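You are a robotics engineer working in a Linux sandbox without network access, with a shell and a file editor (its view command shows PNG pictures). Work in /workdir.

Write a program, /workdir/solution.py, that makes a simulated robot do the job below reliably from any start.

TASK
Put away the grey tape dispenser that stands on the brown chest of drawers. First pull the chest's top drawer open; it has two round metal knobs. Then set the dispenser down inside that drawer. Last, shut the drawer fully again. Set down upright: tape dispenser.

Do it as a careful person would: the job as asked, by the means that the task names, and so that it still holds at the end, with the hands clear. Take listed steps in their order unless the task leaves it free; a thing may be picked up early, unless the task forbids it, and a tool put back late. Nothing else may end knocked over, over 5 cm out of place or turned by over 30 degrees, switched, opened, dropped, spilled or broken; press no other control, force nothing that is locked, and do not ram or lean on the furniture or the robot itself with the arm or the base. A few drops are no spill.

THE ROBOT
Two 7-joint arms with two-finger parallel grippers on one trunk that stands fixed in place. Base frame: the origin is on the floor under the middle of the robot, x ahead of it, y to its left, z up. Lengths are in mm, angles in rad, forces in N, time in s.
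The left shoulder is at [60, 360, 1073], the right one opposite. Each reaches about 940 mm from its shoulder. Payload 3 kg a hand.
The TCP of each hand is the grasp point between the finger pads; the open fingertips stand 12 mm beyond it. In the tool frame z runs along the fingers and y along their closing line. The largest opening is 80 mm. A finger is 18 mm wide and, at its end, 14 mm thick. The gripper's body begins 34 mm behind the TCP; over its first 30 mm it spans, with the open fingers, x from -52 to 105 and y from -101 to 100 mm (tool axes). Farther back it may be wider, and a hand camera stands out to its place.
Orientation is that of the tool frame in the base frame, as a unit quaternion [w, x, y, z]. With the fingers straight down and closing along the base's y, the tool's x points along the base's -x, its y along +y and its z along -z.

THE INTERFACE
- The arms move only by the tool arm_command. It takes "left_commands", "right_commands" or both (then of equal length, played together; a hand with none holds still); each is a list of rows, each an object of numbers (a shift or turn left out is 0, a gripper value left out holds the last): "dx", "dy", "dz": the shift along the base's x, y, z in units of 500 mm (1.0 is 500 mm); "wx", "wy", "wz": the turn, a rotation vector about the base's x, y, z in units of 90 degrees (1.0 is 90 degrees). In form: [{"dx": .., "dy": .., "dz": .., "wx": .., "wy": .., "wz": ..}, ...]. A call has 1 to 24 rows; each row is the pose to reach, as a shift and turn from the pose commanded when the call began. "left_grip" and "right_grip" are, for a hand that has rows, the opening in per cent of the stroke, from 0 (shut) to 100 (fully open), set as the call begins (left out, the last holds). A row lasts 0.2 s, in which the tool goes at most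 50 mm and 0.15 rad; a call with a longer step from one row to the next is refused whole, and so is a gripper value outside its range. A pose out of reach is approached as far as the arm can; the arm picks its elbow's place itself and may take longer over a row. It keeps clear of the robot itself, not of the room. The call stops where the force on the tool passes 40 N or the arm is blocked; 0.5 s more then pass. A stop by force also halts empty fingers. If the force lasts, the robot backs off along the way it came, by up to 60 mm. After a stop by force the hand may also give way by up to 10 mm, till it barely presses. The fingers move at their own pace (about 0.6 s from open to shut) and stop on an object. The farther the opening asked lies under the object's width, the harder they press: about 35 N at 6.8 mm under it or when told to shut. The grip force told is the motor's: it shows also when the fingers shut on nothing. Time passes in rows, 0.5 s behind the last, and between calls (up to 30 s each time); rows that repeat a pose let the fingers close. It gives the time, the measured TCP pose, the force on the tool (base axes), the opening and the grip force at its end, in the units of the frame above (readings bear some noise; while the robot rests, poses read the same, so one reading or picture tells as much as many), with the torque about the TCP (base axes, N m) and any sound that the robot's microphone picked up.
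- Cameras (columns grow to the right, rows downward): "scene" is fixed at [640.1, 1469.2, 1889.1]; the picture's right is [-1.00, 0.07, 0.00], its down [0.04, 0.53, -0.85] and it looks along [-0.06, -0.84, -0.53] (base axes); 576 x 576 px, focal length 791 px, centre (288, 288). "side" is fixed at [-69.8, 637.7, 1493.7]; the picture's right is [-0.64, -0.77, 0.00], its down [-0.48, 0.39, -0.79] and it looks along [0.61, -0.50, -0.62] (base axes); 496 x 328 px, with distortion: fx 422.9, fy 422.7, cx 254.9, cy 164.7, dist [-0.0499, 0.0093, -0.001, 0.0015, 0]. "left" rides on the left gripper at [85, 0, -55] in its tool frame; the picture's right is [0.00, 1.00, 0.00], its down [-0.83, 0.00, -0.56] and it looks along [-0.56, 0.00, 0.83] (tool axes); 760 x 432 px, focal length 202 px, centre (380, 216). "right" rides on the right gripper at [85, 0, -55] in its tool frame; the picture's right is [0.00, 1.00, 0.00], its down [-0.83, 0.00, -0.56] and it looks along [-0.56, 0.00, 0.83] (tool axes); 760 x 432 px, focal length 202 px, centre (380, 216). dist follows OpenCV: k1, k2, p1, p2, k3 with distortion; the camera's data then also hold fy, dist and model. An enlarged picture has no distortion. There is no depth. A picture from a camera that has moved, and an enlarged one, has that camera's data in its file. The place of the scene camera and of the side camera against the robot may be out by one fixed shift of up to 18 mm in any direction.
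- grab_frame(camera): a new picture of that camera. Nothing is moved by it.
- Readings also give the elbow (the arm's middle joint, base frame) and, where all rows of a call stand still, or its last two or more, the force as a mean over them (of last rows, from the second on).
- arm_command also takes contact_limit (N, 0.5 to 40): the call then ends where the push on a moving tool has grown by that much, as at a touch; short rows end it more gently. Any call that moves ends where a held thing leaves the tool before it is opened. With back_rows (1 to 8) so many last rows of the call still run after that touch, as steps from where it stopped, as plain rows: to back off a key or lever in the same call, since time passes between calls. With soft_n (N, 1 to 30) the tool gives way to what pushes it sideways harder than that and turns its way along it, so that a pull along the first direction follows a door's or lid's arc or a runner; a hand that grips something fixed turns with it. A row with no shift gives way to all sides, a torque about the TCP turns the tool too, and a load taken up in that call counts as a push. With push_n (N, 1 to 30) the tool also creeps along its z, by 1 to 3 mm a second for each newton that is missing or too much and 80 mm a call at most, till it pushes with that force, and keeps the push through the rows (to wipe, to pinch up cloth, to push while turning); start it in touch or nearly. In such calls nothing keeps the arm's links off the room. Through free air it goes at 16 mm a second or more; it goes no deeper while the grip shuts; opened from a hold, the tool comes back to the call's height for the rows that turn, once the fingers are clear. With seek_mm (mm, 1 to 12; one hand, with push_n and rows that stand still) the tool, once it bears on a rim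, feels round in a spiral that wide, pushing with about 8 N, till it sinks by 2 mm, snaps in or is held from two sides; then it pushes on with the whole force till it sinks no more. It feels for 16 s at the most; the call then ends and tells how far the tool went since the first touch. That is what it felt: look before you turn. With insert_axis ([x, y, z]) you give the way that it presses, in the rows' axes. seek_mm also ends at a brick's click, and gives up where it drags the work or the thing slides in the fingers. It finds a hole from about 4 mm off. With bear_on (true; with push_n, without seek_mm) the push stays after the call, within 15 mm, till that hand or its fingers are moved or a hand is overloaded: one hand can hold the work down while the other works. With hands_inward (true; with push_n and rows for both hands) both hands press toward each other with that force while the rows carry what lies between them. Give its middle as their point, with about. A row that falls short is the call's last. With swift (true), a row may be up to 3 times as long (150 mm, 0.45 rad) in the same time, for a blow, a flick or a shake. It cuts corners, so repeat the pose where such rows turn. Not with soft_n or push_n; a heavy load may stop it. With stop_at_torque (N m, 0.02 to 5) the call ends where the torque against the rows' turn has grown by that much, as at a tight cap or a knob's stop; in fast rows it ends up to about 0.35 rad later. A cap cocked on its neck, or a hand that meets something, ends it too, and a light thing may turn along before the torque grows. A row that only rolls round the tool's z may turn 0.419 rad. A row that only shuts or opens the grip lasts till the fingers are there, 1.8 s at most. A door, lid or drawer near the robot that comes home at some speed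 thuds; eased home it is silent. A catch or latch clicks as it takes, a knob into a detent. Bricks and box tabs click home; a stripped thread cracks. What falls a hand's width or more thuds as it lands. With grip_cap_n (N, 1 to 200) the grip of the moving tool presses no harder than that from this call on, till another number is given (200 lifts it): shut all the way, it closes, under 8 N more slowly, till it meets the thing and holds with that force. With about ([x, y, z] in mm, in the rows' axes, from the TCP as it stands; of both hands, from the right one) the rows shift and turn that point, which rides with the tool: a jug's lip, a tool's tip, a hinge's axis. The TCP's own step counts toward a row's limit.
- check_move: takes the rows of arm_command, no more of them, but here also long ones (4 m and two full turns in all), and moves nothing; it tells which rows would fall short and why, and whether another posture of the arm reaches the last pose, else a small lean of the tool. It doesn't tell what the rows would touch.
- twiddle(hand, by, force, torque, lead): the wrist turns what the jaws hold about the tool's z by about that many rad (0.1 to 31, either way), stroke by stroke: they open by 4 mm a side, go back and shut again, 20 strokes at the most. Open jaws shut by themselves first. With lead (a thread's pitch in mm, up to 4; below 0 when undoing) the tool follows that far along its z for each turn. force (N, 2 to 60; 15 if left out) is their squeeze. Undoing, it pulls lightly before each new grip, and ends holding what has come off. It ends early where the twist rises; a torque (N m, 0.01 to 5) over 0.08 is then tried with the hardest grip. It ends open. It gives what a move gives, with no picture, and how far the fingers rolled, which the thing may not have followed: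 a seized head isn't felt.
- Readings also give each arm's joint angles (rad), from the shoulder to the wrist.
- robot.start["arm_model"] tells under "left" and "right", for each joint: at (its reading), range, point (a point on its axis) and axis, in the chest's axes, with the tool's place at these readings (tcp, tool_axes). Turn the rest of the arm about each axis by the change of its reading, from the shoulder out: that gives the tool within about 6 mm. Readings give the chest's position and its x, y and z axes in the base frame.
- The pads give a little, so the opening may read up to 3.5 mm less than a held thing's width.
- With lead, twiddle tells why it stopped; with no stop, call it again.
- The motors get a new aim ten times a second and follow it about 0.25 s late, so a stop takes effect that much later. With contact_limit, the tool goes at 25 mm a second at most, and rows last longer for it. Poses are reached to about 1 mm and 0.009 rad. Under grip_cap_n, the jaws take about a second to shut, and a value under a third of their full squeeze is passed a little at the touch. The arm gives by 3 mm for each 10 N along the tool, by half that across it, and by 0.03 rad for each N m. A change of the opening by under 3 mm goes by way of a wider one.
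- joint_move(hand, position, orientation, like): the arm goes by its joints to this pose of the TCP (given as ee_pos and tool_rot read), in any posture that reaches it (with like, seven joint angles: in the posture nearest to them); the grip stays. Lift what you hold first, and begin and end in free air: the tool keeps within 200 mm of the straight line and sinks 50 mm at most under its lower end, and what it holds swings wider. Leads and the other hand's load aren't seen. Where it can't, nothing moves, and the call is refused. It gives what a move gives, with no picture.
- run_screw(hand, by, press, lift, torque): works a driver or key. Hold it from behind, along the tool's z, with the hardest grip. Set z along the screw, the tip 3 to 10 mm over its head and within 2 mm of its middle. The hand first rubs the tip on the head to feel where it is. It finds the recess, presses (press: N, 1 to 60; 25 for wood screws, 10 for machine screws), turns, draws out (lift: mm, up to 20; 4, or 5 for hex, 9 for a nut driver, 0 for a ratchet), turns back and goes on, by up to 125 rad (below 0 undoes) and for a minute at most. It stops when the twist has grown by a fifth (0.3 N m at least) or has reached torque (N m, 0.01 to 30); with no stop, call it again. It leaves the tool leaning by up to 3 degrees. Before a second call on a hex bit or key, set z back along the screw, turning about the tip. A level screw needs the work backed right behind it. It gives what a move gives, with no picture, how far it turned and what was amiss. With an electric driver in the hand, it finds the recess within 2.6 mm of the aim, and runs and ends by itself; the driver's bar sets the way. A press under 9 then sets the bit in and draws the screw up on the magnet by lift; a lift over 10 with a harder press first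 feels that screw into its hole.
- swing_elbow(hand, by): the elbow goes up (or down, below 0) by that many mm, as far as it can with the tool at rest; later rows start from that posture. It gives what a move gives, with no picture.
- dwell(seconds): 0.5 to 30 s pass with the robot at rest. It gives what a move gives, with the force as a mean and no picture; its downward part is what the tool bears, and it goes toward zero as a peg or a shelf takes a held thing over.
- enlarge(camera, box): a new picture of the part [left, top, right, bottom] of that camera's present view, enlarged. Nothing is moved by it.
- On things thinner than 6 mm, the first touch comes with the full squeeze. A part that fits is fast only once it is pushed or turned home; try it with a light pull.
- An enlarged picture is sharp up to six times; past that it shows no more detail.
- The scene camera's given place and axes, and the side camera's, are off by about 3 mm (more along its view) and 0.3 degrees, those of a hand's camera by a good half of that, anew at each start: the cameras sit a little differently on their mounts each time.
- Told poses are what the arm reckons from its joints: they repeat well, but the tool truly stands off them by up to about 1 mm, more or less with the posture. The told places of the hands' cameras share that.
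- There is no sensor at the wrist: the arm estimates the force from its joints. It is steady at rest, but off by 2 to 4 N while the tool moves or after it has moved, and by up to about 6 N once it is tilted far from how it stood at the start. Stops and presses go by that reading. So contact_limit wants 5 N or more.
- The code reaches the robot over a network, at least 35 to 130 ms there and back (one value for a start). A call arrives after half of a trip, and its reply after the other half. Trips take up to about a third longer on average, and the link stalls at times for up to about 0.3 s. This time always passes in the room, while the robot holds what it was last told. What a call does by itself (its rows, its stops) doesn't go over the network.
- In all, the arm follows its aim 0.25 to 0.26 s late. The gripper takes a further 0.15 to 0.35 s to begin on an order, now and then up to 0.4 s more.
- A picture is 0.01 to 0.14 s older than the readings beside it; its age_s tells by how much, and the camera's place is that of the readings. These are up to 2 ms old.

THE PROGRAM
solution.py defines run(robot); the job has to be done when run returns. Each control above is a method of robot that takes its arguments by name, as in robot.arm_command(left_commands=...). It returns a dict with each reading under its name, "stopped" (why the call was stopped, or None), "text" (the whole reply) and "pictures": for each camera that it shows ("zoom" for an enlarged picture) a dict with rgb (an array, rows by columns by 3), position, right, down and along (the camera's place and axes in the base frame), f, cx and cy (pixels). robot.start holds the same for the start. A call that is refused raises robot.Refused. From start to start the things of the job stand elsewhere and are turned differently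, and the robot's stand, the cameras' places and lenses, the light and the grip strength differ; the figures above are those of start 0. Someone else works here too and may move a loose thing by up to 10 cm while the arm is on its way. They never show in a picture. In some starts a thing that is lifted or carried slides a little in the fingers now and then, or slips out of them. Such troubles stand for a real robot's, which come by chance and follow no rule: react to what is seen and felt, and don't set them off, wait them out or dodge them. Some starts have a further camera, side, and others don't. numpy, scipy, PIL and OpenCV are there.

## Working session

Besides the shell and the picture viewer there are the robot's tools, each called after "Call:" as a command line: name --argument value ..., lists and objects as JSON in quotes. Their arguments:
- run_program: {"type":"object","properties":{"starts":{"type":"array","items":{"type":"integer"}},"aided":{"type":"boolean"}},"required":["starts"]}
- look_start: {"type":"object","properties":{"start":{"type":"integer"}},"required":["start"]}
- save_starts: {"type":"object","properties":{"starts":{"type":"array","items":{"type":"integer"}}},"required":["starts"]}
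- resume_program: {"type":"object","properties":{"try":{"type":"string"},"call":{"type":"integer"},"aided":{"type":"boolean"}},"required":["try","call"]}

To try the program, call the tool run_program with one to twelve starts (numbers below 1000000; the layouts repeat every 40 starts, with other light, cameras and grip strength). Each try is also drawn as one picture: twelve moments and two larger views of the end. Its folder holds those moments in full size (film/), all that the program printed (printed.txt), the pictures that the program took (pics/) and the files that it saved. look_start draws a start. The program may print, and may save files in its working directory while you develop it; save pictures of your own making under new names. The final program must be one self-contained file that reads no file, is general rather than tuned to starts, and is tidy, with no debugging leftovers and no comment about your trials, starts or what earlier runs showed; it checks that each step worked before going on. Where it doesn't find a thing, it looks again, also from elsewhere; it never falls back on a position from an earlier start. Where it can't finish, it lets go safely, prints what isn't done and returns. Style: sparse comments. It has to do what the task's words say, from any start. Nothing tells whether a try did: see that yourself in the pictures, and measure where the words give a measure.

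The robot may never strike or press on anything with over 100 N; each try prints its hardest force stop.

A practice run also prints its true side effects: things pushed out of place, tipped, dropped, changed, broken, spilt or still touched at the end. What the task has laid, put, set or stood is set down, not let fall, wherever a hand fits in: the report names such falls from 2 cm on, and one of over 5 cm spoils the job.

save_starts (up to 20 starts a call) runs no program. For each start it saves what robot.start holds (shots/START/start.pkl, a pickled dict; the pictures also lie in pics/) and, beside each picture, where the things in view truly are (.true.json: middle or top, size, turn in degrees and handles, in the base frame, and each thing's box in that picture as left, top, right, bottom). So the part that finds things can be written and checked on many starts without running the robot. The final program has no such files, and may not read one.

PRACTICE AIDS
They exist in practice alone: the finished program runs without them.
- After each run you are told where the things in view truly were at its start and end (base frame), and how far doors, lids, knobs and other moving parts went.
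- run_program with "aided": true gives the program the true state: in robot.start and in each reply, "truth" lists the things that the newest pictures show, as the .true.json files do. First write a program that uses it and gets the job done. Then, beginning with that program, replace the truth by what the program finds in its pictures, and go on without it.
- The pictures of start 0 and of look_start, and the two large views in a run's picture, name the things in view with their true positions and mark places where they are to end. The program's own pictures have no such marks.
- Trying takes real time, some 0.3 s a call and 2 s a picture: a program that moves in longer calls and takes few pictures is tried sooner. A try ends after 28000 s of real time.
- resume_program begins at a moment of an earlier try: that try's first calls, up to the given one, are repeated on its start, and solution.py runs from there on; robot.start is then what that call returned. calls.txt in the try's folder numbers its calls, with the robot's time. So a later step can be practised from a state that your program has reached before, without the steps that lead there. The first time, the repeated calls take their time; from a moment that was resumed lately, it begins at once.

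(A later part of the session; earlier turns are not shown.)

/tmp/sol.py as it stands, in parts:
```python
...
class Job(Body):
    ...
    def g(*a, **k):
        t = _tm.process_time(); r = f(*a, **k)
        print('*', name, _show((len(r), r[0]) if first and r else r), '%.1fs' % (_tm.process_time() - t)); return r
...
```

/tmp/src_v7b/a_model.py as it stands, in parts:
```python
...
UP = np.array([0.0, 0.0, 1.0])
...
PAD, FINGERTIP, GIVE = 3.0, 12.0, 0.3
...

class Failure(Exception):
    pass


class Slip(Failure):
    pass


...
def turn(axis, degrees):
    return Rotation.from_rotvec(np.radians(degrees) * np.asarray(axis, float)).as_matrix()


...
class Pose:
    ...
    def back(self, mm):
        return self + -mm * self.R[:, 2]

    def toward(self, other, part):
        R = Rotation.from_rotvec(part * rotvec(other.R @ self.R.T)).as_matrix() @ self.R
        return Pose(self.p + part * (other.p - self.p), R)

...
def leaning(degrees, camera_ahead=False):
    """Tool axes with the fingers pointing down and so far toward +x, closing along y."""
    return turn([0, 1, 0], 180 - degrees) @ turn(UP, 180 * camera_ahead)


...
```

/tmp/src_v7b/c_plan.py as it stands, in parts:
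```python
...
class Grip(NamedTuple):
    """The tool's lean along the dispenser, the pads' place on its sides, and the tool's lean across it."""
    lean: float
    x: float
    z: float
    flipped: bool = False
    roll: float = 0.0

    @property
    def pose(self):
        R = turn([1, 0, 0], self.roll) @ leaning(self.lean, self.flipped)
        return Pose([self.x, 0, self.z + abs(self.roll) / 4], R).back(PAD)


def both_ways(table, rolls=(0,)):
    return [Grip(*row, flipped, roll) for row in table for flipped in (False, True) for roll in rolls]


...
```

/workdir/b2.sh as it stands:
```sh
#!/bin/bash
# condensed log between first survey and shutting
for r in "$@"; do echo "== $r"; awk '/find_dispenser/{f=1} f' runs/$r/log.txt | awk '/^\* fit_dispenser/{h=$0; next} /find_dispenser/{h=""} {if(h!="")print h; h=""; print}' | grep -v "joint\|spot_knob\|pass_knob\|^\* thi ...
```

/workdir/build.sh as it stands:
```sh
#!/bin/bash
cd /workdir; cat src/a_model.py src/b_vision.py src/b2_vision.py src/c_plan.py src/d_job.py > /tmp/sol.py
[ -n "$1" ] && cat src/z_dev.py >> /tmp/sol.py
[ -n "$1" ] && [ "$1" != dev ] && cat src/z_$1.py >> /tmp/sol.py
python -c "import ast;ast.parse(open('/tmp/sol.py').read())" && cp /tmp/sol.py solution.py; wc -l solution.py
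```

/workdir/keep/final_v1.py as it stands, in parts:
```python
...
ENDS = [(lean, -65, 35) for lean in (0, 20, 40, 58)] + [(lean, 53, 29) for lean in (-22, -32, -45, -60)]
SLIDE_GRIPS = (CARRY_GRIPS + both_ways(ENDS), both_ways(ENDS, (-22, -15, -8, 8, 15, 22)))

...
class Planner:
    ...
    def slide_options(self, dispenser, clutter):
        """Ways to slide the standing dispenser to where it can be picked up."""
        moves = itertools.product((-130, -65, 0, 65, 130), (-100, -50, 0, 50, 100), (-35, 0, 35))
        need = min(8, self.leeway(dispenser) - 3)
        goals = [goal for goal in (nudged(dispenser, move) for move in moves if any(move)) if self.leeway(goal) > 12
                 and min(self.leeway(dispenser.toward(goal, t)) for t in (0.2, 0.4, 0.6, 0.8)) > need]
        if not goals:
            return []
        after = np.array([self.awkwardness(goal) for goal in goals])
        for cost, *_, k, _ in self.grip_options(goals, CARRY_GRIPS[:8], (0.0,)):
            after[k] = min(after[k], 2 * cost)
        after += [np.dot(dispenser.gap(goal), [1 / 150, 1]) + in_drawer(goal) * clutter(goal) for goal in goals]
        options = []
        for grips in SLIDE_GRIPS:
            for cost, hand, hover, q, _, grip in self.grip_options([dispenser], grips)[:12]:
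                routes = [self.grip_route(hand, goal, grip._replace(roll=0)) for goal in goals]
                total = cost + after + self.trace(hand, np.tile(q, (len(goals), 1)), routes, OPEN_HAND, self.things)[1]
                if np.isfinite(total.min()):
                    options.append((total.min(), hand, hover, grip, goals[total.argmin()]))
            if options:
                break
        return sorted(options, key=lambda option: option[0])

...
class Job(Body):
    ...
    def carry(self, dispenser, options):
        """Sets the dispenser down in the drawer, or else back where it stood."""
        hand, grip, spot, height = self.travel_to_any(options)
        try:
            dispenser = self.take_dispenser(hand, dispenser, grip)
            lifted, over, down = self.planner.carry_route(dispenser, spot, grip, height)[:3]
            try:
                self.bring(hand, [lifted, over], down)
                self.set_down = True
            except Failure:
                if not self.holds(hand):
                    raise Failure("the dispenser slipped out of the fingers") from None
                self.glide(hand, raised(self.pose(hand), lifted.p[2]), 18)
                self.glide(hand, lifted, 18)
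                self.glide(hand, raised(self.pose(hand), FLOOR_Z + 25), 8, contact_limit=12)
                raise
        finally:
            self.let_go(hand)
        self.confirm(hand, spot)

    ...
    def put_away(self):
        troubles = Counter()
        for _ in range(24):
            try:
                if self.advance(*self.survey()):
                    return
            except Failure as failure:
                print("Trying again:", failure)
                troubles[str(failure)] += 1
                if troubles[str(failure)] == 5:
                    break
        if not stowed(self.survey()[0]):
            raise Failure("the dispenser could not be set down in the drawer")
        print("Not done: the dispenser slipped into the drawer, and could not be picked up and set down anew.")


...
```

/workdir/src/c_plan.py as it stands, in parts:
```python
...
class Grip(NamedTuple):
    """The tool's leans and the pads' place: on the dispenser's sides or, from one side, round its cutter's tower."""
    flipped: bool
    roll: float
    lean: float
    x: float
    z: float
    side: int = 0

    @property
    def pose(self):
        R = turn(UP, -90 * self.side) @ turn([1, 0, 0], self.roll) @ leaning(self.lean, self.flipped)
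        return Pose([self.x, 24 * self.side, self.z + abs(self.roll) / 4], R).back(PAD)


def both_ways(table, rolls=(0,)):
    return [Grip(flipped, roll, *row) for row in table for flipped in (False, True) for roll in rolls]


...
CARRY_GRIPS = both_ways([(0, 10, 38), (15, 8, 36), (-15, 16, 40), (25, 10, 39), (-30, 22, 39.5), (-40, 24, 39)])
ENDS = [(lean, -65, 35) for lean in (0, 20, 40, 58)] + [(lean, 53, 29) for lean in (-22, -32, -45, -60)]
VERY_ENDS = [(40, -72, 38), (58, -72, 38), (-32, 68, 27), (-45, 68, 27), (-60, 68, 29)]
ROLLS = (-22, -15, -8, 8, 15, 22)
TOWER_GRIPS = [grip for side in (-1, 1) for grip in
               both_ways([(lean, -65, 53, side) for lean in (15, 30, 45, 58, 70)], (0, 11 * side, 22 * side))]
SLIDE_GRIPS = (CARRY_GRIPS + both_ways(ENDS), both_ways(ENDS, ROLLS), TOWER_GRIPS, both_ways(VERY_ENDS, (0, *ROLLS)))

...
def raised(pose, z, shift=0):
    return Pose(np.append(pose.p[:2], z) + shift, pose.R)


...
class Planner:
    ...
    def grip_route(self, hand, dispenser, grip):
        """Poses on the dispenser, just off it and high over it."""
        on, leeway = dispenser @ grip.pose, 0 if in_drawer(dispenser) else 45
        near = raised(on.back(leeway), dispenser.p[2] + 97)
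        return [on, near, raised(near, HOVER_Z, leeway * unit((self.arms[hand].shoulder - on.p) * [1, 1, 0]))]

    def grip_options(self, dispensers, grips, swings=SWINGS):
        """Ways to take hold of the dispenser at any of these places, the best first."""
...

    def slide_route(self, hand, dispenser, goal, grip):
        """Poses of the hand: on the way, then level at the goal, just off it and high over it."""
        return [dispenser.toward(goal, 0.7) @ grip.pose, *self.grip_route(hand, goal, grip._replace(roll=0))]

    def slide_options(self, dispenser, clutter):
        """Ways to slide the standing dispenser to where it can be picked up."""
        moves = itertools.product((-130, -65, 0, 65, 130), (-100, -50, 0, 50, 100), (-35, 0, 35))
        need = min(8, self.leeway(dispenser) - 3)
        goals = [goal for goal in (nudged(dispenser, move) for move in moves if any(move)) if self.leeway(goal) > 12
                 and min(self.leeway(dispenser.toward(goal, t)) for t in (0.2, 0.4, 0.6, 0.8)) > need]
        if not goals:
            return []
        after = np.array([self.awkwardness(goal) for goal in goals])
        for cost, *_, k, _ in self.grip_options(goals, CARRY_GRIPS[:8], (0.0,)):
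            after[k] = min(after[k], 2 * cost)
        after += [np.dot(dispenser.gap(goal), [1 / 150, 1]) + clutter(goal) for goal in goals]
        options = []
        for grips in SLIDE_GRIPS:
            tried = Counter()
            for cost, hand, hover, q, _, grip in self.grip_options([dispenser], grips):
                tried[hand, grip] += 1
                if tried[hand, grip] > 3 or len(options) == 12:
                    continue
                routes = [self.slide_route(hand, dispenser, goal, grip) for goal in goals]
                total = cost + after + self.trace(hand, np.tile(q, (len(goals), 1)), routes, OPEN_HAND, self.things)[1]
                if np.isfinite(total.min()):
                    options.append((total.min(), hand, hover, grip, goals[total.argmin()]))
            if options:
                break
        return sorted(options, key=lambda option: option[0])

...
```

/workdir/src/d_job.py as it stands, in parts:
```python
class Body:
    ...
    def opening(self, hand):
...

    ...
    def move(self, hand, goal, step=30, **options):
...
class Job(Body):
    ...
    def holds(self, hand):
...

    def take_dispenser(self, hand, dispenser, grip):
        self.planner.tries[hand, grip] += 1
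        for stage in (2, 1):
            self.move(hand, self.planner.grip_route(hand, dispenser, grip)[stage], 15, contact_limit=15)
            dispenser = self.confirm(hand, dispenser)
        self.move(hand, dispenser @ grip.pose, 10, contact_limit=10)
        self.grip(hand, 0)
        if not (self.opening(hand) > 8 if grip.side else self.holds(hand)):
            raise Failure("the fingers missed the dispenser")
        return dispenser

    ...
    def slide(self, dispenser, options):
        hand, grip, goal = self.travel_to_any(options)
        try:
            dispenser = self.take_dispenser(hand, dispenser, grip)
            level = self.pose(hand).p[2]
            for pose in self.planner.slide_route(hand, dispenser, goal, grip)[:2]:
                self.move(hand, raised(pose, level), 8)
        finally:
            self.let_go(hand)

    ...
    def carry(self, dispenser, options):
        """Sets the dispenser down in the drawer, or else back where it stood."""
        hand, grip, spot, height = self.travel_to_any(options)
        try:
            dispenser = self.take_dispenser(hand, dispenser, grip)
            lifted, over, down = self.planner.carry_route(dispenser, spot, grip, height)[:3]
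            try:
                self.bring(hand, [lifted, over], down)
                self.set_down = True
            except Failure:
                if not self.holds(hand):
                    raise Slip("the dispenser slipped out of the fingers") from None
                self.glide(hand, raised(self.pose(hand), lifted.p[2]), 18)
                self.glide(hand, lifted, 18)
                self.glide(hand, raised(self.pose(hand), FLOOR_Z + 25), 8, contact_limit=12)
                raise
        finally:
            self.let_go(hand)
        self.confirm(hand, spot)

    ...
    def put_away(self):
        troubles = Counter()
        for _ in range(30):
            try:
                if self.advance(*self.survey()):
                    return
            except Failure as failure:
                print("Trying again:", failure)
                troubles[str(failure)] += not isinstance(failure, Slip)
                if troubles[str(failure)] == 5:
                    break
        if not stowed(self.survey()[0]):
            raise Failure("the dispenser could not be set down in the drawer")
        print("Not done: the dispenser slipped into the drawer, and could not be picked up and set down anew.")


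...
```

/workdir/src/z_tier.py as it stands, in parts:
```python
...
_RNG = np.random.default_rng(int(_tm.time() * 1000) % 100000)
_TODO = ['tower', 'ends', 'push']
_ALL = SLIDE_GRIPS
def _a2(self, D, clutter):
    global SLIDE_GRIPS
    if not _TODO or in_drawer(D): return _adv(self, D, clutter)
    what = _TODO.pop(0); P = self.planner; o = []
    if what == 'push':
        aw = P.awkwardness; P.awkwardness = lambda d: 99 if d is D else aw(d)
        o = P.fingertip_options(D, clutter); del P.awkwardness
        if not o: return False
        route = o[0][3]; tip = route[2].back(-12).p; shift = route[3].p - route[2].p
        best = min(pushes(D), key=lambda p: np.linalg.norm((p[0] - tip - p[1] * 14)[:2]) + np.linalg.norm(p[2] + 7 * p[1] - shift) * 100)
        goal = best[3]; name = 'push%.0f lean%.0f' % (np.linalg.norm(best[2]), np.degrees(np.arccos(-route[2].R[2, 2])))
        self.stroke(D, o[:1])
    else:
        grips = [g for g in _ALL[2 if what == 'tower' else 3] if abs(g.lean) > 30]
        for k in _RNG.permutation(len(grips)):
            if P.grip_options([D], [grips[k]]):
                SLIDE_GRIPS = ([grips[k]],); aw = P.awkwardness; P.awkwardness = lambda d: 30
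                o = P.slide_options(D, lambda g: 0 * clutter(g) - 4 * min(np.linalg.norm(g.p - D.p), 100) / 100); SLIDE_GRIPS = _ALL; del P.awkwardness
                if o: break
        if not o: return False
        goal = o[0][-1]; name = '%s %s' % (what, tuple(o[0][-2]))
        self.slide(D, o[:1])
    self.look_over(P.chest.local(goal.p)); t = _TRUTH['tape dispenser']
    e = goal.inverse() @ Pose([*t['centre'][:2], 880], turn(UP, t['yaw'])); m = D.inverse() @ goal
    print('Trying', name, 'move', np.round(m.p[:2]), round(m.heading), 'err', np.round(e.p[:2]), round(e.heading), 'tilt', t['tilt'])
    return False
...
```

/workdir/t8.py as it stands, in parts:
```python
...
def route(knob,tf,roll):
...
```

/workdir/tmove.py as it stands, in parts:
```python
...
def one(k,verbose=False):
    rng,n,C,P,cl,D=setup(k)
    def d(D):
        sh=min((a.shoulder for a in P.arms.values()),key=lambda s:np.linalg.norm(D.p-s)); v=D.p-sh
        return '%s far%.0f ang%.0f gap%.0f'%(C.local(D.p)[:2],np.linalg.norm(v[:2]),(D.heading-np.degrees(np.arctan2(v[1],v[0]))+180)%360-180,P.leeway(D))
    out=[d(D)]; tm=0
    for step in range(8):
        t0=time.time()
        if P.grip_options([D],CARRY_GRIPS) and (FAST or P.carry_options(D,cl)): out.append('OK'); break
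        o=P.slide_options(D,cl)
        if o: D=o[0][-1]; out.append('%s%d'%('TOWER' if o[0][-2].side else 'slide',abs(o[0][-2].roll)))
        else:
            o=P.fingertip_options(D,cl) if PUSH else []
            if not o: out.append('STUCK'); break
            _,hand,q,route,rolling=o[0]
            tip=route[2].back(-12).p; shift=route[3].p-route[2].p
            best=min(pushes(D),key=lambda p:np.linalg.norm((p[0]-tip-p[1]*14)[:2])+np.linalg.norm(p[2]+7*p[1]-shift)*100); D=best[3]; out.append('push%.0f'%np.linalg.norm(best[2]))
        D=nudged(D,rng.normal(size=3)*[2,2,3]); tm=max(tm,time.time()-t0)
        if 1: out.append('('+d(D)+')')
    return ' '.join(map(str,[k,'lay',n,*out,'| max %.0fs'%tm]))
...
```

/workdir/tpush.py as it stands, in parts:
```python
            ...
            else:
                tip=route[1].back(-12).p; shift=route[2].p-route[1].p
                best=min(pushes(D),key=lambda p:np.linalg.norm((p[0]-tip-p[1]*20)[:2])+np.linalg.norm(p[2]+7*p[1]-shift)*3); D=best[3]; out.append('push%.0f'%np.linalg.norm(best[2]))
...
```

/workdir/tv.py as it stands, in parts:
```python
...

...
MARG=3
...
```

Call:
run_program --starts '[1,13,26,18,35,23]' --aided true

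```text
start 1: the program ran to its end; ended at 62 s after 33 calls; force stops 0; side effects: none; picture: runs/037_start1/film.png
truly, at the start (base frame, mm): top supply chest drawer middle [888.0, -32.0, 749.0], slid to 0.0 (shut 0.0, open 343.0); tape dispenser middle [887.0, -59.0, 916.0], turned 120.0 degrees; mug middle [730.0, 115.0, 927.0], turned -115.0 degrees; hole punch lever middle [944.0, 145.0, 938.0], turned to -0.0 degrees (shut 0.0, open 16.0); hole punch middle [937.0, 152.0, 899.0], turned 45.0 degrees
truly, at the end (base frame, mm): top supply chest drawer middle [676.0, -243.0, 749.0], slid to 299.7 (shut 0.0, open 343.0); tape dispenser middle [887.0, -59.0, 916.0], turned 120.0 degrees; top supply chest drawer inside top [719.0, -201.0, 715.0], turned -45.0 degrees; mug middle [730.0, 115.0, 927.0], turned -115.0 degrees; hole punch lever middle [944.0, 145.0, 938.0], turned to -0.0 degrees (shut 0.0, open 16.0); hole punch middle [937.0, 152.0, 899.0], turned 45.0 degrees
truly, parts that move: top supply chest drawer slides from 0 (shut) to 343 (open) mm: 0 at the start, 0 to 299.7 on the way, 299.7 at the end; hole punch lever turns from 0 (shut) to 16 (open) degrees: -0 at the start, -0 to -0 on the way, -0 at the end; second supply chest drawer slides from 0 (shut) to 343 (open) mm: 0 at the start, 0 to 0 on the way, 0 at the end
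Stopped: Cannot cast ufunc 'add' output from dtype('float64') to dtype('int64') with casting rule 'same_kind'.

start 13: the program ran to its end; ended at 71 s after 39 calls; force stops 0; side effects: none; picture: runs/037_start13/film.png
truly, at the start (base frame, mm): top supply chest drawer middle [923.0, 4.0, 749.0], slid to 0.0 (shut 0.0, open 343.0); tape dispenser middle [907.0, -13.0, 916.0], turned -160.0 degrees; mug middle [711.0, 204.0, 927.0], turned -115.0 degrees
truly, at the end (base frame, mm): top supply chest drawer middle [711.0, -208.0, 749.0], slid to 300.2 (shut 0.0, open 343.0); tape dispenser middle [907.0, -13.0, 916.0], turned -160.0 degrees; top supply chest drawer inside top [754.0, -166.0, 715.0], turned -45.0 degrees; mug middle [711.0, 204.0, 927.0], turned -115.0 degrees; hole punch lever middle [925.0, 234.0, 938.0], turned to -0.0 degrees (shut 0.0, open 16.0)
truly, parts that move: top supply chest drawer slides from 0 (shut) to 343 (open) mm: 0 at the start, 0 to 300.2 on the way, 300.2 at the end; hole punch lever turns from 0 (shut) to 16 (open) degrees: -0 at the start, -0 to -0 on the way, -0 at the end; second supply chest drawer slides from 0 (shut) to 343 (open) mm: 0 at the start, 0 to 0 on the way, 0 at the end
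Stopped: Cannot cast ufunc 'add' output from dtype('float64') to dtype('int64') with casting rule 'same_kind'.

start 26: the program ran to its end; ended at 59 s after 33 calls; force stops 0; side effects: none; picture: runs/037_start26/film.png
truly, at the start (base frame, mm): top supply chest drawer middle [958.0, 39.0, 749.0], slid to 0.0 (shut 0.0, open 343.0); tape dispenser middle [915.0, -108.0, 916.0], turned 138.0 degrees; mug middle [817.0, 169.0, 927.0], turned -115.0 degrees
truly, at the end (base frame, mm): top supply chest drawer middle [747.0, -173.0, 749.0], slid to 299.4 (shut 0.0, open 343.0); tape dispenser middle [915.0, -108.0, 916.0], turned 138.0 degrees; top supply chest drawer inside top [790.0, -130.0, 715.0], turned -45.0 degrees; mug middle [817.0, 169.0, 927.0], turned -115.0 degrees
truly, parts that move: top supply chest drawer slides from 0 (shut) to 343 (open) mm: 0 at the start, 0 to 299.4 on the way, 299.4 at the end; hole punch lever turns from 0 (shut) to 16 (open) degrees: -0 at the start, -0 to -0 on the way, -0 at the end; second supply chest drawer slides from 0 (shut) to 343 (open) mm: 0 at the start, 0 to 0 on the way, 0 at the end
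Stopped: Cannot cast ufunc 'add' output from dtype('float64') to dtype('int64') with casting rule 'same_kind'.

start 18: the program ran to its end; ended at 65 s after 34 calls; force stops 0; side effects: none; picture: runs/037_start18/film.png
truly, at the start (base frame, mm): top supply chest drawer middle [852.0, 4.0, 749.0], slid to 0.0 (shut 0.0, open 343.0); tape dispenser middle [837.0, 8.0, 916.0], turned 87.0 degrees; mug middle [695.0, 149.0, 927.0], turned -115.0 degrees; hole punch lever middle [910.0, 179.0, 938.0], turned to -0.0 degrees (shut 0.0, open 16.0); hole punch middle [902.0, 186.0, 899.0], turned 45.0 degrees
truly, at the end (base frame, mm): top supply chest drawer middle [641.0, -208.0, 749.0], slid to 299.3 (shut 0.0, open 343.0); tape dispenser middle [837.0, 8.0, 916.0], turned 87.0 degrees; top supply chest drawer inside top [684.0, -165.0, 715.0], turned -45.0 degrees; mug middle [695.0, 149.0, 927.0], turned -115.0 degrees; hole punch lever middle [910.0, 179.0, 938.0], turned to -0.0 degrees (shut 0.0, open 16.0); hole punch middle [902.0, 186.0, 899.0], turned 45.0 degrees
truly, parts that move: top supply chest drawer slides from 0 (shut) to 343 (open) mm: 0 at the start, 0 to 299.3 on the way, 299.3 at the end; hole punch lever turns from 0 (shut) to 16 (open) degrees: -0 at the start, -0 to -0 on the way, -0 at the end; second supply chest drawer slides from 0 (shut) to 343 (open) mm: 0 at the start, 0 to 0 on the way, 0 at the end
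Stopped: Cannot cast ufunc 'add' output from dtype('float64') to dtype('int64') with casting rule 'same_kind'.

start 35: the program ran to its end; ended at 62 s after 34 calls; force stops 0; side effects: none; picture: runs/037_start35/film.png
truly, at the start (base frame, mm): top supply chest drawer middle [852.0, 4.0, 749.0], slid to 0.0 (shut 0.0, open 343.0); tape dispenser middle [831.0, -22.0, 916.0], turned -69.0 degrees; mug middle [659.0, 262.0, 927.0], turned -115.0 degrees; hole punch lever middle [874.0, 293.0, 938.0], turned to -0.0 degrees (shut 0.0, open 16.0); hole punch middle [866.0, 301.0, 899.0], turned 45.0 degrees
truly, at the end (base frame, mm): top supply chest drawer middle [641.0, -208.0, 749.0], slid to 298.9 (shut 0.0, open 343.0); tape dispenser middle [831.0, -22.0, 916.0], turned -69.0 degrees; top supply chest drawer inside top [684.0, -165.0, 715.0], turned -45.0 degrees; mug middle [659.0, 262.0, 927.0], turned -115.0 degrees; hole punch lever middle [874.0, 293.0, 938.0], turned to -0.0 degrees (shut 0.0, open 16.0)
truly, parts that move: top supply chest drawer slides from 0 (shut) to 343 (open) mm: 0 at the start, 0 to 298.9 on the way, 298.9 at the end; hole punch lever turns from 0 (shut) to 16 (open) degrees: -0 at the start, -0 to -0 on the way, -0 at the end; second supply chest drawer slides from 0 (shut) to 343 (open) mm: 0 at the start, 0 to 0 on the way, 0 at the end
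Stopped: Cannot cast ufunc 'add' output from dtype('float64') to dtype('int64') with casting rule 'same_kind'.

start 23: the program ran to its end; ended at 74 s after 42 calls; force stops 0; side effects: none; picture: runs/037_start23/film.png
truly, at the start (base frame, mm): top supply chest drawer middle [600.0, 606.0, 749.0], slid to 0.0 (shut 0.0, open 343.0); tape dispenser middle [465.0, 584.0, 916.0], turned -83.0 degrees; mug middle [344.0, 597.0, 927.0], turned -70.0 degrees; hole punch lever middle [474.0, 770.0, 938.0], turned to -0.0 degrees (shut 0.0, open 16.0); hole punch middle [464.0, 770.0, 899.0], turned 90.0 degrees
truly, at the end (base frame, mm): top supply chest drawer middle [600.0, 306.0, 749.0], slid to 299.2 (shut 0.0, open 343.0); tape dispenser middle [465.0, 584.0, 916.0], turned -83.0 degrees; top supply chest drawer inside top [600.0, 367.0, 715.0], turned 0.0 degrees; mug middle [344.0, 597.0, 927.0], turned -70.0 degrees; hole punch lever middle [474.0, 770.0, 938.0], turned to -0.0 degrees (shut 0.0, open 16.0); hole punch middle [464.0, 770.0, 899.0], turned 90.0 degrees
truly, parts that move: top supply chest drawer slides from 0 (shut) to 343 (open) mm: 0 at the start, 0 to 299.2 on the way, 299.2 at the end; hole punch lever turns from 0 (shut) to 16 (open) degrees: -0 at the start, -0 to -0 on the way, -0 at the end; second supply chest drawer slides from 0 (shut) to 343 (open) mm: 0 at the start, 0 to 0 on the way, 0 at the end
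Stopped: Cannot cast ufunc 'add' output from dtype('float64') to dtype('int64') with casting rule 'same_kind'.
```

```bash
cd /workdir && sed -i 's/lambda d: 30$/lambda d: 30.0/' src/z_tier.py && ./build.sh tier
```

```text
1484 solution.py
```

Call:
run_program --starts '[1,13,26,18,35,23]' --aided true

```text
start 1: the program ran to its end; ended at 287 s after 148 calls; force stops 0; side effects: none; picture: runs/038_start1/film.png
truly, at the start (base frame, mm): top supply chest drawer middle [888.0, -32.0, 749.0], slid to 0.0 (shut 0.0, open 343.0); tape dispenser middle [887.0, -59.0, 916.0], turned 120.0 degrees; mug middle [730.0, 115.0, 927.0], turned -115.0 degrees; hole punch lever middle [944.0, 145.0, 938.0], turned to -0.0 degrees (shut 0.0, open 16.0); hole punch middle [937.0, 152.0, 899.0], turned 45.0 degrees
truly, at the end (base frame, mm): top supply chest drawer middle [888.0, -32.0, 749.0], slid to 0.0 (shut 0.0, open 343.0); tape dispenser middle [872.0, -48.0, 751.0], turned 105.0 degrees; mug middle [730.0, 115.0, 927.0], turned -115.0 degrees; pencil middle [782.0, -60.0, 726.0], turned -47.0 degrees; pencil middle [770.0, -69.0, 719.0], turned -48.0 degrees; marker pen middle [639.0, 91.0, 724.0], turned -41.0 degrees; pencil middle [783.0, -60.0, 719.0], turned -47.0 degrees; hole punch lever middle [944.0, 145.0, 938.0], turned to -0.0 degrees (shut 0.0, open 16.0); hole punch middle [937.0, 152.0, 899.0], turned 45.0 degrees
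truly, parts that move: top supply chest drawer slides from 0 (shut) to 343 (open) mm: 0 at the start, 0 to 299.9 on the way, 0 at the end; hole punch lever turns from 0 (shut) to 16 (open) degrees: -0 at the start, -0 to -0 on the way, -0 at the end; second supply chest drawer slides from 0 (shut) to 343 (open) mm: 0 at the start, 0 to 0 on the way, 0 at the end
Trying again: the fingers missed the dispenser
Trying ends (False, -8, -32, 68, 27, 0) move [ 0. 50.] 0 err [ 1. -2.] 0 tilt 0
Trying push75 lean28 move [67. 22.] -11 err [-27. -10.] 9 tilt 0
The dispenser stands in the top drawer, and the drawer is shut.

start 13: the program ran to its end; ended at 246 s after 128 calls; force stops 0; side effects: none; picture: runs/038_start13/film.png
truly, at the start (base frame, mm): top supply chest drawer middle [923.0, 4.0, 749.0], slid to 0.0 (shut 0.0, open 343.0); tape dispenser middle [907.0, -13.0, 916.0], turned -160.0 degrees; mug middle [711.0, 204.0, 927.0], turned -115.0 degrees
truly, at the end (base frame, mm): top supply chest drawer middle [923.0, 4.0, 749.0], slid to 0.0 (shut 0.0, open 343.0); tape dispenser middle [893.0, 73.0, 751.0], turned 150.0 degrees; mug middle [711.0, 204.0, 927.0], turned -115.0 degrees; pencil middle [818.0, -24.0, 726.0], turned -47.0 degrees; pencil middle [806.0, -34.0, 719.0], turned -48.0 degrees; pencil middle [818.0, -24.0, 719.0], turned -47.0 degrees; hole punch lever middle [925.0, 234.0, 938.0], turned to -0.0 degrees (shut 0.0, open 16.0); hole punch middle [918.0, 242.0, 899.0], turned 45.0 degrees
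truly, parts that move: top supply chest drawer slides from 0 (shut) to 343 (open) mm: 0 at the start, 0 to 299.5 on the way, 0 at the end; hole punch lever turns from 0 (shut) to 16 (open) degrees: -0 at the start, -0 to -0 on the way, -0 at the end; second supply chest drawer slides from 0 (shut) to 343 (open) mm: 0 at the start, 0 to 0 on the way, 0 at the end
Trying again: the right hand was stopped on its way
Trying again: the right hand was stopped on its way
The dispenser stands in the top drawer, and the drawer is shut.

start 26: the program ran to its end; ended at 248 s after 133 calls; force stops 0; side effects: none; picture: runs/038_start26/film.png
truly, at the start (base frame, mm): top supply chest drawer middle [958.0, 39.0, 749.0], slid to 0.0 (shut 0.0, open 343.0); tape dispenser middle [915.0, -108.0, 916.0], turned 138.0 degrees; mug middle [817.0, 169.0, 927.0], turned -115.0 degrees
truly, at the end (base frame, mm): top supply chest drawer middle [958.0, 39.0, 749.0], slid to -0.0 (shut 0.0, open 343.0); tape dispenser middle [957.0, 36.0, 751.0], turned 121.0 degrees; mug middle [817.0, 169.0, 927.0], turned -115.0 degrees; pencil middle [853.0, 11.0, 726.0], turned -47.0 degrees; pencil middle [841.0, 1.0, 719.0], turned -48.0 degrees; pencil middle [853.0, 11.0, 719.0], turned -47.0 degrees; hole punch lever middle [1031.0, 199.0, 938.0], turned to -0.0 degrees (shut 0.0, open 16.0); hole punch middle [1024.0, 206.0, 899.0], turned 45.0 degrees
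truly, parts that move: top supply chest drawer slides from 0 (shut) to 343 (open) mm: 0 at the start, 0 to 300.3 on the way, -0 at the end; hole punch lever turns from 0 (shut) to 16 (open) degrees: -0 at the start, -0 to -0 on the way, -0 at the end; second supply chest drawer slides from 0 (shut) to 343 (open) mm: 0 at the start, 0 to 0 on the way, 0 at the end
Trying tower (False, 0, 70, -65, 53, 1) move [130. -50.] 0 err [2. 3.] 0 tilt 0
Trying push75 lean14 move [-47.   4.] 28 err [ 4. -3.] -7 tilt 0
The dispenser stands in the top drawer, and the drawer is shut.

start 18: the program ran to its end; ended at 271 s after 139 calls; force stops 0; side effects: none; picture: runs/038_start18/film.png
truly, at the start (base frame, mm): top supply chest drawer middle [852.0, 4.0, 749.0], slid to 0.0 (shut 0.0, open 343.0); tape dispenser middle [837.0, 8.0, 916.0], turned 87.0 degrees; mug middle [695.0, 149.0, 927.0], turned -115.0 degrees; hole punch lever middle [910.0, 179.0, 938.0], turned to -0.0 degrees (shut 0.0, open 16.0); hole punch middle [902.0, 186.0, 899.0], turned 45.0 degrees
truly, at the end (base frame, mm): top supply chest drawer middle [852.0, 4.0, 749.0], slid to 0.0 (shut 0.0, open 343.0); tape dispenser middle [887.0, 35.0, 751.0], turned 90.0 degrees; folded cleaning cloth middle [1094.0, -137.0, 890.0], turned -45.0 degrees; pencil middle [747.0, -24.0, 726.0], turned -47.0 degrees; pencil middle [735.0, -34.0, 719.0], turned -48.0 degrees; pencil middle [747.0, -25.0, 719.0], turned -47.0 degrees
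truly, parts that move: top supply chest drawer slides from 0 (shut) to 343 (open) mm: 0 at the start, 0 to 298.8 on the way, 0 at the end; hole punch lever turns from 0 (shut) to 16 (open) degrees: -0 at the start, -0 to -0 on the way, -0 at the end; second supply chest drawer slides from 0 (shut) to 343 (open) mm: 0 at the start, 0 to 0 on the way, 0 at the end
Trying tower (True, 0, 45, -65, 53, 1) move [  0. 100.] 0 err [ 2. -7.] -3 tilt 0
Trying again: the dispenser is not where it should be
Trying push45 lean0 move [31.  3.] -16 err [-27. -11.] 16 tilt 0
The dispenser stands in the top drawer, and the drawer is shut.

start 35: the program ran to its end; ended at 316 s after 161 calls; force stops 0; side effects: none; picture: runs/038_start35/film.png
truly, at the start (base frame, mm): top supply chest drawer middle [852.0, 4.0, 749.0], slid to 0.0 (shut 0.0, open 343.0); tape dispenser middle [831.0, -22.0, 916.0], turned -69.0 degrees; mug middle [659.0, 262.0, 927.0], turned -115.0 degrees; hole punch lever middle [874.0, 293.0, 938.0], turned to -0.0 degrees (shut 0.0, open 16.0); hole punch middle [866.0, 301.0, 899.0], turned 45.0 degrees
truly, at the end (base frame, mm): top supply chest drawer middle [852.0, 4.0, 749.0], slid to -0.0 (shut 0.0, open 343.0); tape dispenser middle [876.0, 25.0, 751.0], turned -75.0 degrees; folded cleaning cloth middle [1094.0, -136.0, 890.0], turned -45.0 degrees; pencil middle [747.0, -24.0, 726.0], turned -47.0 degrees; pencil middle [735.0, -34.0, 719.0], turned -48.0 degrees; pencil middle [747.0, -24.0, 719.0], turned -47.0 degrees
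truly, parts that move: top supply chest drawer slides from 0 (shut) to 343 (open) mm: 0 at the start, 0 to 298.3 on the way, -0 at the end; hole punch lever turns from 0 (shut) to 16 (open) degrees: -0 at the start, -0 to -0 on the way, -0 at the end; second supply chest drawer slides from 0 (shut) to 343 (open) mm: 0 at the start, 0 to 0 on the way, 0 at the end
Trying tower (False, -11, 45, -65, 53, -1) move [-130. -100.] 0 err [2. 3.] 2 tilt 0
Trying again: the right hand could not reach its goal
Trying push45 lean0 move [-31.  -3.] -16 err [ 5. -2.] 3 tilt 0
The dispenser stands in the top drawer, and the drawer is shut.

start 23: the program ran to its end; ended at 244 s after 133 calls; force stops 0; side effects: none; picture: runs/038_start23/film.png
truly, at the start (base frame, mm): top supply chest drawer middle [600.0, 606.0, 749.0], slid to 0.0 (shut 0.0, open 343.0); tape dispenser middle [465.0, 584.0, 916.0], turned -83.0 degrees; mug middle [344.0, 597.0, 927.0], turned -70.0 degrees; hole punch lever middle [474.0, 770.0, 938.0], turned to -0.0 degrees (shut 0.0, open 16.0); hole punch middle [464.0, 770.0, 899.0], turned 90.0 degrees
truly, at the end (base frame, mm): top supply chest drawer middle [600.0, 606.0, 749.0], slid to 0.0 (shut 0.0, open 343.0); tape dispenser middle [670.0, 648.0, 751.0], turned -105.0 degrees; mug middle [344.0, 597.0, 927.0], turned -70.0 degrees; hole punch lever middle [474.0, 770.0, 938.0], turned to -0.0 degrees (shut 0.0, open 16.0); hole punch middle [464.0, 770.0, 899.0], turned 90.0 degrees
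truly, parts that move: top supply chest drawer slides from 0 (shut) to 343 (open) mm: 0 at the start, 0 to 299.3 on the way, 0 at the end; hole punch lever turns from 0 (shut) to 16 (open) degrees: -0 at the start, -0 to -0 on the way, -0 at the end; second supply chest drawer slides from 0 (shut) to 343 (open) mm: 0 at the start, 0 to 0 on the way, 0 at the end
Trying ends (False, -15, -45, 68, 27, 0) move [  0. 100.] 0 err [ 1. -5.] 3 tilt 0
Trying push90 lean0 move [ 43. -79.] -4 err [-41.  12.] -29 tilt 0
The dispenser stands in the top drawer, and the drawer is shut.
```

```bash
cd /workdir && for r in 1 13 35 18; do ./b2.sh 038_start$r | grep -v "view#\|find_disp\|carry_opt" | awk '/slide_options \([0-9]/{f=1} f' | grep -B12 "Trying again" | cut -c1-160; echo; echo ======; done
```

```text
* slide_options (3, (34.53, right, Grip(flipped=True, roll=11, lean=45, x=-65, z=53, side=1), <[ 908.8 -195.5  880. ] 119.4>)) 0.3s
* fit_dispenser (<[884.4 -60.5 880. ] 120.0>, 0.77) 0.0s
  75.0 arm_c r [ 869.7 -150.9  977.3] F [1.7 0.3 0.9] op 79.8 ff 0.0 T0  {'contact_limit': 15}  
* fit_dispenser (<[885.1 -60.9 880. ] 119.6>, 0.82) 0.1s
  78.1 arm_c r [ 895.2 -130.1  937.5] F [ 2.8  0.  -0.9] op 79.8 ff 0.1 T0  {'contact_limit': 10}  
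  83.6 arm_c r [ 895.3 -133.2  938.3] F [ 3.7 -3.1 -0.9] op 11.3 ff 1.9 T0  {'right_grip': 0}  
  84.4 arm_c r [ 895.4 -132.7  938.2] F [ 1.3  2.5 -1.5] op 0.0 ff 27.3 T0  {'right_grip': 0} stopped in row 1 (right hand): the held thing left the tool
  86.0 arm_c r [ 895.5 -132.9  938.1] F [ 1.2  1.7 -0.9] op 80.0 ff 0.1 T0  {'right_grip': 100}  
  87.6 arm_c r [ 895.5 -132.7  983. ] F [ 0.1  1.3 -3.2] op 80.0 ff 0.1 T0    
  89.2 arm_c r [ 847.2 -146.7 1059.9] F [ 2.9  1.1 -0.6] op 80.0 ff 0.2 T0    
Trying again: the fingers missed the dispenser

======
* fit_dispenser (<[904.5 -12.5 880. ] -160.2>, 0.78) 0.0s
  81.6 arm_c r [813.  -34.4 977.2] F [-1.9 -0.3 -0.9] op 79.7 ff 0.0 T0  {'contact_limit': 15}  
* fit_dispenser (<[904.2 -12.9 880. ] -160.2>, 0.72) 0.1s
  85.6 arm_c r [838.2 -35.8 913. ] F [-1.6 -1.4 -1.2] op 79.7 ff 0.0 T0  {'contact_limit': 10}  
  87.5 arm_c r [838.3 -35.9 913.1] F [-2.9  0.8 -1.2] op 62.6 ff 13.2 T0  {'right_grip': 0}  
  88.8 arm_c r [838.4 -35.8 913.4] F [-1.4  0.3 -1.3] op 62.4 ff 23.0 T0  {'right_grip': 0}  
  93.4 arm_c r [778.2  13.9 918.5] F [ 3.6 -5.9  7.8] op 60.2 ff 22.8 T7    
  94.4 arm_c r [773.1  17.  913.4] F [ 0.1 -5.6  7.9] op 61.9 ff 23.7 T3    
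  97.2 arm_c r [752.1  34.7 908.1] F [-2.9 -3.  -1.8] op 0.0 ff 18.4 T0   stopped in row 11 (right hand): the held thing left the tool
  98.7 arm_c r [753.2  33.5 908.3] F [-0.5 -1.6 -1.9] op 79.9 ff 0.1 T0  {'right_grip': 100}  
  100.3 arm_c r [753.   34.  953.6] F [-1.1 -1.3 -2.8] op 79.9 ff 0.0 T0    
  102.4 arm_c r [ 709.4    9.  1059.6] F [-0.5 -0.5 -2.2] op 79.9 ff 0.1 T0    
Trying again: the right hand was stopped on its way
* fingertip_options (78, (35.42, right, [0.76, 0.8, -0.64, 1.24, 1.28, 0.89, 1.8], (<[ 826.4  -26.7 1060. ] 60.1>, <[847.6  10.1 982.5] 60.1>, <[847.6  10.1 912
* fit_dispenser (<[842.1  57.3 880. ] 171.9>, 0.82) 0.1s
  126.4 arm_c r [ 826.4  -26.1 1060. ] F [-0.4 -3.  -2.6] op 0.0 ff 0.0 T0  {'right_grip': 0}  
  127.2 arm_c r [ 826.4  -26.1 1060. ] F [-0.4 -2.9 -2.5] op 0.0 ff 0.1 T0  {'right_grip': 0}  
  129.2 arm_c r [847.6   9.1 982.8] F [-1.9 -1.  -1.4] op 0.0 ff 0.0 T0    
  132.2 arm_c r [847.7  10.  932.2] F [-0.8 -2.2 -1.6] op 0.0 ff 0.0 T0  {'contact_limit': 10}  
  133.8 arm_c r [847.6   9.9 926.3] F [-1.1 -2.2 -1.2] op 0.0 ff 0.1 T0  {'contact_limit': 10} stopped in row 4 (right
  135.2 arm_c r [847.5  10.3 995.4] F [-1.2 -0.7 -1.6] op 0.0 ff 0.0 T0    
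  136.9 arm_c r [ 826.6  -27.2 1060.8] F [-1.  -2.  -2.1] op 0.0 ff 0.1 T0    
  138.5 arm_c r [ 826.7  -27.3 1060.8] F [-1.3 -2.5 -2.3] op 79.4 ff 0.0 T0  {'right_grip': 100}  
Trying again: the right hand was stopped on its way

======
  133.7 arm_c r [720.7 -22.9 976.8] F [-3.1 -0.6  1.2] op 79.9 ff 0.0 T0  {'contact_limit': 15}  
* fit_dispenser (<[693.5  62.3 880. ] -67.2>, 0.79) 0.1s
  137.4 arm_c r [719.5  -2.6 912.6] F [-0.1 -0.8  2.8] op 79.9 ff 0.1 T0  {'contact_limit': 10}  
  139.0 arm_c r [719.6  -3.1 913.1] F [ 1.7 -1.   1.6] op 63.2 ff 12.6 T0  {'right_grip': 0}  
  140.3 arm_c r [719.4  -3.1 913.2] F [0.  0.6 1.7] op 62.9 ff 24.2 T0  {'right_grip': 0}  
  144.6 arm_c r [655.9  65.5 913.6] F [ 2.6 -5.9  1.8] op 62.6 ff 23.9 T1    
  145.4 arm_c r [653.3  68.2 913.5] F [ 2.9 -3.2  1.7] op 62.6 ff 23.5 T1    
  148.8 arm_c r [628.9  95.7 918.6] F [ 4.4 -3.8  9.6] op 59.2 ff 20.3 T5    
  149.7 arm_c r [629.3  95.9 919. ] F [ 6.3 -6.6 18.6] op 59.2 ff 20.8 T5    
  151.7 arm_c r [628.9  95.8 918.9] F [-0.6  1.  -0.2] op 79.9 ff 0.1 T0  {'right_grip': 100}  
  153.3 arm_c r [621.2  99.4 951.5] F [-0.4  0.5 -0.1] op 79.9 ff 0.0 T0    
  155.3 arm_c r [ 583.    67.8 1060.5] F [-1.5  2.1  1.6] op 79.9 ff 0.0 T0    
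Trying again: the right hand could not reach its goal

======
  91.7 arm_c r [706.9 -49.9 936.3] F [5.4 0.9 1.3] op 16.1 ff 38.7 T3    
  94.2 arm_c r [706.9 -49.5 936.6] F [-0.9  1.3 -0.8] op 79.8 ff 0.1 T0  {'right_grip': 100}  
  95.8 arm_c r [706.7 -49.7 981.2] F [ 0.4  1.5 -2.4] op 79.8 ff 0.0 T0    
  97.4 arm_c r [ 661.6  -70.7 1058.9] F [-0.5  0.3 -1.6] op 79.8 ff 0.1 T0    
Trying tower (True, 0, 45, -65, 53, 1) move [  0. 100.] 0 err [ 2. -7.] -3 tilt 0
* slide_options (3, (9.94, right, Grip(flipped=False, roll=22, lean=58, x=-72, z=38, side=0), <[836.5 -61.7 880. ] 48.8>)) 0.4s
* fit_dispenser (<[745.7  17.5 880. ] 83.5>, 0.77) 0.0s
  132.4 arm_c r [742.2 -95.7 977.8] F [-0.1  0.6  0.4] op 79.8 ff 0.0 T0  {'contact_limit': 15}  
* fit_dispenser (<[746.4  20.3 880. ] 83.4>, 0.37) 0.1s
  133.5 arm_c r [742.3 -95.7 977.6] F [0.  0.3 0.9] op 79.8 ff 0.0 T0  {'right_grip': 100}  
  135.1 arm_c r [ 742.1  -95.8 1022.5] F [-0.5  0.7 -0.2] op 79.8 ff 0.0 T0    
  136.5 arm_c r [ 695.9 -113.6 1059.3] F [1.1 0.1 0.7] op 79.8 ff 0.2 T0    
Trying again: the dispenser is not where it should be

======
```

```bash
cd /workdir && cp -r src /tmp/src_v7c && cp /tmp/src_v6/{a_model,b2_vision,c_plan,d_job}.py src/ && python - <<'EOF'
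s=open('src/c_plan.py').read()
s=s.replace('''    """The tool's lean along the dispenser, the pads' place on its sides, and the tool's lean across it."""
    lean: float
    x: float
    z: float
    flipped: bool = False
    roll: float = 0.0

    @property
    def pose(self):
        R = turn([1, 0, 0], self.roll) @ leaning(self.lean, self.flipped)
        return Pose([self.x, 0, self.z + abs(self.roll) / 4], R).back(PAD)


def both_ways(table, rolls=(0,)):
    return [Grip(*row, flipped, roll) for row in table for flipped in (False, True) for roll in rolls]
''','''    """The tool's leans and the pads' place: on the dispenser's sides or, from one side, round its cutter's tower."""
    flipped: bool
    roll: float
    lean: float
    x: float
    z: float
    side: int = 0

    @property
    def pose(self):
        R = turn(UP, -90 * self.side) @ turn([1, 0, 0], self.roll) @ leaning(self.lean, self.flipped)
        return Pose([self.x, 22 * self.side, self.z + abs(self.roll) / (-3 if self.side else 4)], R).back(PAD)


def both_ways(table, rolls=(0,)):
    return [Grip(flipped, roll, *row) for row in table for flipped in (False, True) for roll in rolls]
''')
s=s.replace('''SLIDE_GRIPS = (CARRY_GRIPS + both_ways(ENDS), both_ways(ENDS, (-22, -15, -8, 8, 15, 22)))''','''VERY_ENDS = [(40, -72, 38), (58, -72, 38), (-32, 68, 27), (-45, 68, 27), (-60, 68, 29)]
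TOWER_GRIPS = [grip for side in (-1, 1) for grip in
               both_ways([(lean, -65, 51, side) for lean in (15, 30, 45, 58, 70)], (0, 11 * side, 22 * side))]
ROLLS = (-22, -15, -8, 8, 15, 22)
SLIDE_GRIPS = (CARRY_GRIPS + both_ways(ENDS), both_ways(ENDS, ROLLS), TOWER_GRIPS, both_ways(VERY_ENDS, (0, *ROLLS)))''')
s=s.replace('''            for cost, hand, hover, q, _, grip in self.grip_options([dispenser], grips)[:12]:
                routes = [self.grip_route(hand, goal, grip._replace(roll=0)) for goal in goals]
''','''            tried = Counter()
            for cost, hand, hover, q, _, grip in self.grip_options([dispenser], grips):
                tried[hand, grip] += 1
                if tried[hand, grip] > 3 or len(options) == 12:
                    continue
                routes = [self.slide_route(hand, dispenser, goal, grip) for goal in goals]
''')
s=s.replace('''    def slide_options(self''','''    def slide_route(self, hand, dispenser, goal, grip):
        """Poses of the hand: on the way, then level at the goal, just off it and high over it."""
        return [dispenser.toward(goal, 0.5) @ grip.pose, *self.grip_route(hand, goal, grip._replace(roll=0))]

    def slide_options(self''')
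open('src/c_plan.py','w').write(s)

s=open('src/a_model.py').read()
s=s.replace('''class Failure(Exception):
    pass
''','''class Failure(Exception):
    pass


class Slip(Failure):
    pass
''')
open('src/a_model.py','w').write(s)

s=open('src/d_job.py').read()
s=s.replace('''raise Failure("the dispenser slipped out of the fingers") from None''','''raise Slip("the dispenser slipped out of the fingers") from None''')
s=s.replace('''        for _ in range(24):
            try:
                if self.advance''','''        for _ in range(30):
            try:
                if self.advance''')
s=s.replace("troubles[str(failure)] += 1","troubles[str(failure)] += not isinstance(failure, Slip)")
s=s.replace('''            self.take_dispenser(hand, dispenser, grip)
            self.move(hand, raised(goal @ grip._replace(roll=0).pose, self.pose(hand).p[2]), 8)
''','''            dispenser = self.take_dispenser(hand, dispenser, grip)
            level = self.pose(hand).p[2]
            for pose in self.planner.slide_route(hand, dispenser, goal, grip)[:2]:
                self.move(hand, raised(pose, level), 8)
''')
s=s.replace('''        if not self.holds(hand):
            raise Failure("the fingers missed the dispenser")''','''        if not (self.opening(hand) > 8 if grip.side else self.holds(hand)):
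            raise Failure("the fingers missed the dispenser")''')
open('src/d_job.py','w').write(s)
for f in ('tmove.py','tpush3.py'):
    s=open(f).read()
    s=s.replace("tip=route[2].back(-12).p; shift=route[3].p-route[2].p","tip=route[1].back(-12).p; shift=route[2].p-route[1].p")
    open(f,'w').write(s)
EOF
KS=$(grep -E "slide|STUCK" /tmp/mv.txt | cut -d' ' -f1 | paste -sd,); time OMP_NUM_THREADS=1 timeout 570 python tmove.py - "[$KS]" > /tmp/mv3.txt; wc -l /tmp/mv3.txt; grep -E "STUCK|push|(slide|TOWER).*(slide|TOWER)" /tmp/mv3.txt | cut -c1-300; grep -c TOWER /tmp/mv3.txt
```

```text
140 /tmp/mv3.txt
26 lay 26 [110. -49.] far946 ang113 gap70 STUCK | max 0s
41 lay 1 [193. -98.] far954 ang92 gap15 STUCK | max 0s
53 lay 13 [213. -58.] far999 ang174 gap71 STUCK | max 0s
66 lay 26 [  62. -155.] far955 ang112 gap19 STUCK | max 0s
106 lay 26 [  71. -118.] far944 ang112 gap30 STUCK | max 0s
143 lay 23 [188. 181.] far445 ang-121 gap10 STUCK | max 0s
173 lay 13 [220. -27.] far979 ang-146 gap100 STUCK | max 0s
201 lay 1 [203. -78.] far953 ang102 gap32 STUCK | max 0s
212 lay 12 [138.  23.] far920 ang-120 gap58 slide0 ([146. 124.] far832 ang-126 gap54) slide0 ([ 86. 189.] far748 ang-156 gap12) slide0 ([104. 108.] far828 ang-118 gap24) OK | max 1s
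266 lay 26 [102. -37.] far934 ang130 gap53 slide15 ([103. -36.] far935 ang163 gap30) slide0 ([123.  85.] far857 ang-118 gap43) OK | max 2s
306 lay 26 [  98. -101.] far960 ang111 gap43 STUCK | max 0s
346 lay 26 [ 99. -19.] far924 ang104 gap56 slide15 ([ 99. -23.] far926 ang140 gap40) slide0 ([143.  -3.] far945 ang-144 gap65) slide0 ([114.  73.] far865 ang-108 gap34) OK | max 1s
409 lay 9 [171. 191.] far760 ang-17 gap19 STUCK | max 0s
412 lay 12 [165.  74.] far885 ang-102 gap36 slide0 ([151. 123.] far835 ang-102 gap49) slide0 ([104.  52.] far879 ang-99 gap23) OK | max 1s
413 lay 13 [215. -37.] far985 ang-153 gap85 STUCK | max 0s
8
real	1m44.349s
user	3m24.916s
sys	0m0.605s
```

```bash
cd /workdir && (OMP_NUM_THREADS=1 timeout 570 python tall.py 6 > /tmp/tall.txt; grep -c carry /tmp/tall.txt; grep -v carry /tmp/tall.txt)
```

```text
30
 1 ||  6 knob 3041 4.8 r (335.0, 1, 45, 60) SLIDE 7
 9 ||  6 knob 2515 4.5 r (335.0, 1, 45, 60) SLIDE 12
15 ||  6 knob 3547 4.7 l (335.0, 1, 45, -60) SLIDE 12
18 ||  6 knob 2997 3.9 r (335.0, -1, 72, 0) SLIDE 9
22 ||  6 knob 2034 5.2 r (335.0, 1, 63, 0) SLIDE 12
24 ||  6 knob 310 8.4 r (260.0, 1, 63, 0) SLIDE 12
26 ||  6 knob 3133 4.2 r (335.0, 1, 45, 45) SLIDE 12
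27 ||  6 knob 3139 4.2 r (335.0, 1, 45, 45) SLIDE 3
32 ||  6 knob 886 6.6 r (300.0, 1, 63, 30) SLIDE 12
35 ||  6 knob 2995 3.9 r (335.0, -1, 72, 0) SLIDE 12
```

```bash
cd /workdir && (OMP_NUM_THREADS=1 timeout 280 python tpush3.py U 0 40 > /tmp/U.txt; OMP_NUM_THREADS=1 timeout 280 python tpush3.py W 0 30 > /tmp/W.txt; for f in U W; do echo $f $(grep -c OK /tmp/$f.txt) of $(wc -l < /tmp/$f.txt); grep -v OK /tmp/$f.txt | cut -c1-150; done)
```

```text
U 40 of 40
W 21 of 30
0 lay 34 pull 260 U[ -65. -237.] hd-142 STUCK | max 0s
3 lay 32 pull 300 U[-146. -266.] hd155 STUCK | max 0s
12 lay 24 pull 260 U[-131. -235.] hd93 push15 STUCK | max 4s
15 lay 37 pull 335 U[ -65. -279.] hd16 open STUCK | max 0s
17 lay 29 pull 260 U[-104. -250.] hd6 STUCK | max 0s
21 lay 12 pull 335 U[-105. -252.] hd32 open STUCK | max 0s
22 lay 30 pull 260 U[ -68. -263.] hd-147 STUCK | max 0s
26 lay 34 pull 260 U[-115. -241.] hd121 STUCK | max 0s
28 lay 26 pull 335 U[ -52. -248.] hd12 open STUCK | max 0s
```

```bash
cd /workdir && python - <<'EOF'
s=open('src/z_tier.py').read()
s=s.replace("_TODO = ['tower', 'ends', 'push']","_TODO = ['tower', 'rolled', 'tower']")
s=s.replace("grips = [g for g in _ALL[2 if what == 'tower' else 3] if abs(g.lean) > 30]","grips = [g for g in _ALL[2 if what == 'tower' else 1] if abs(g.lean) > 20]")
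open('src/z_tier.py','w').write(s)
EOF
./build.sh tier
```

```text
1460 solution.py
```

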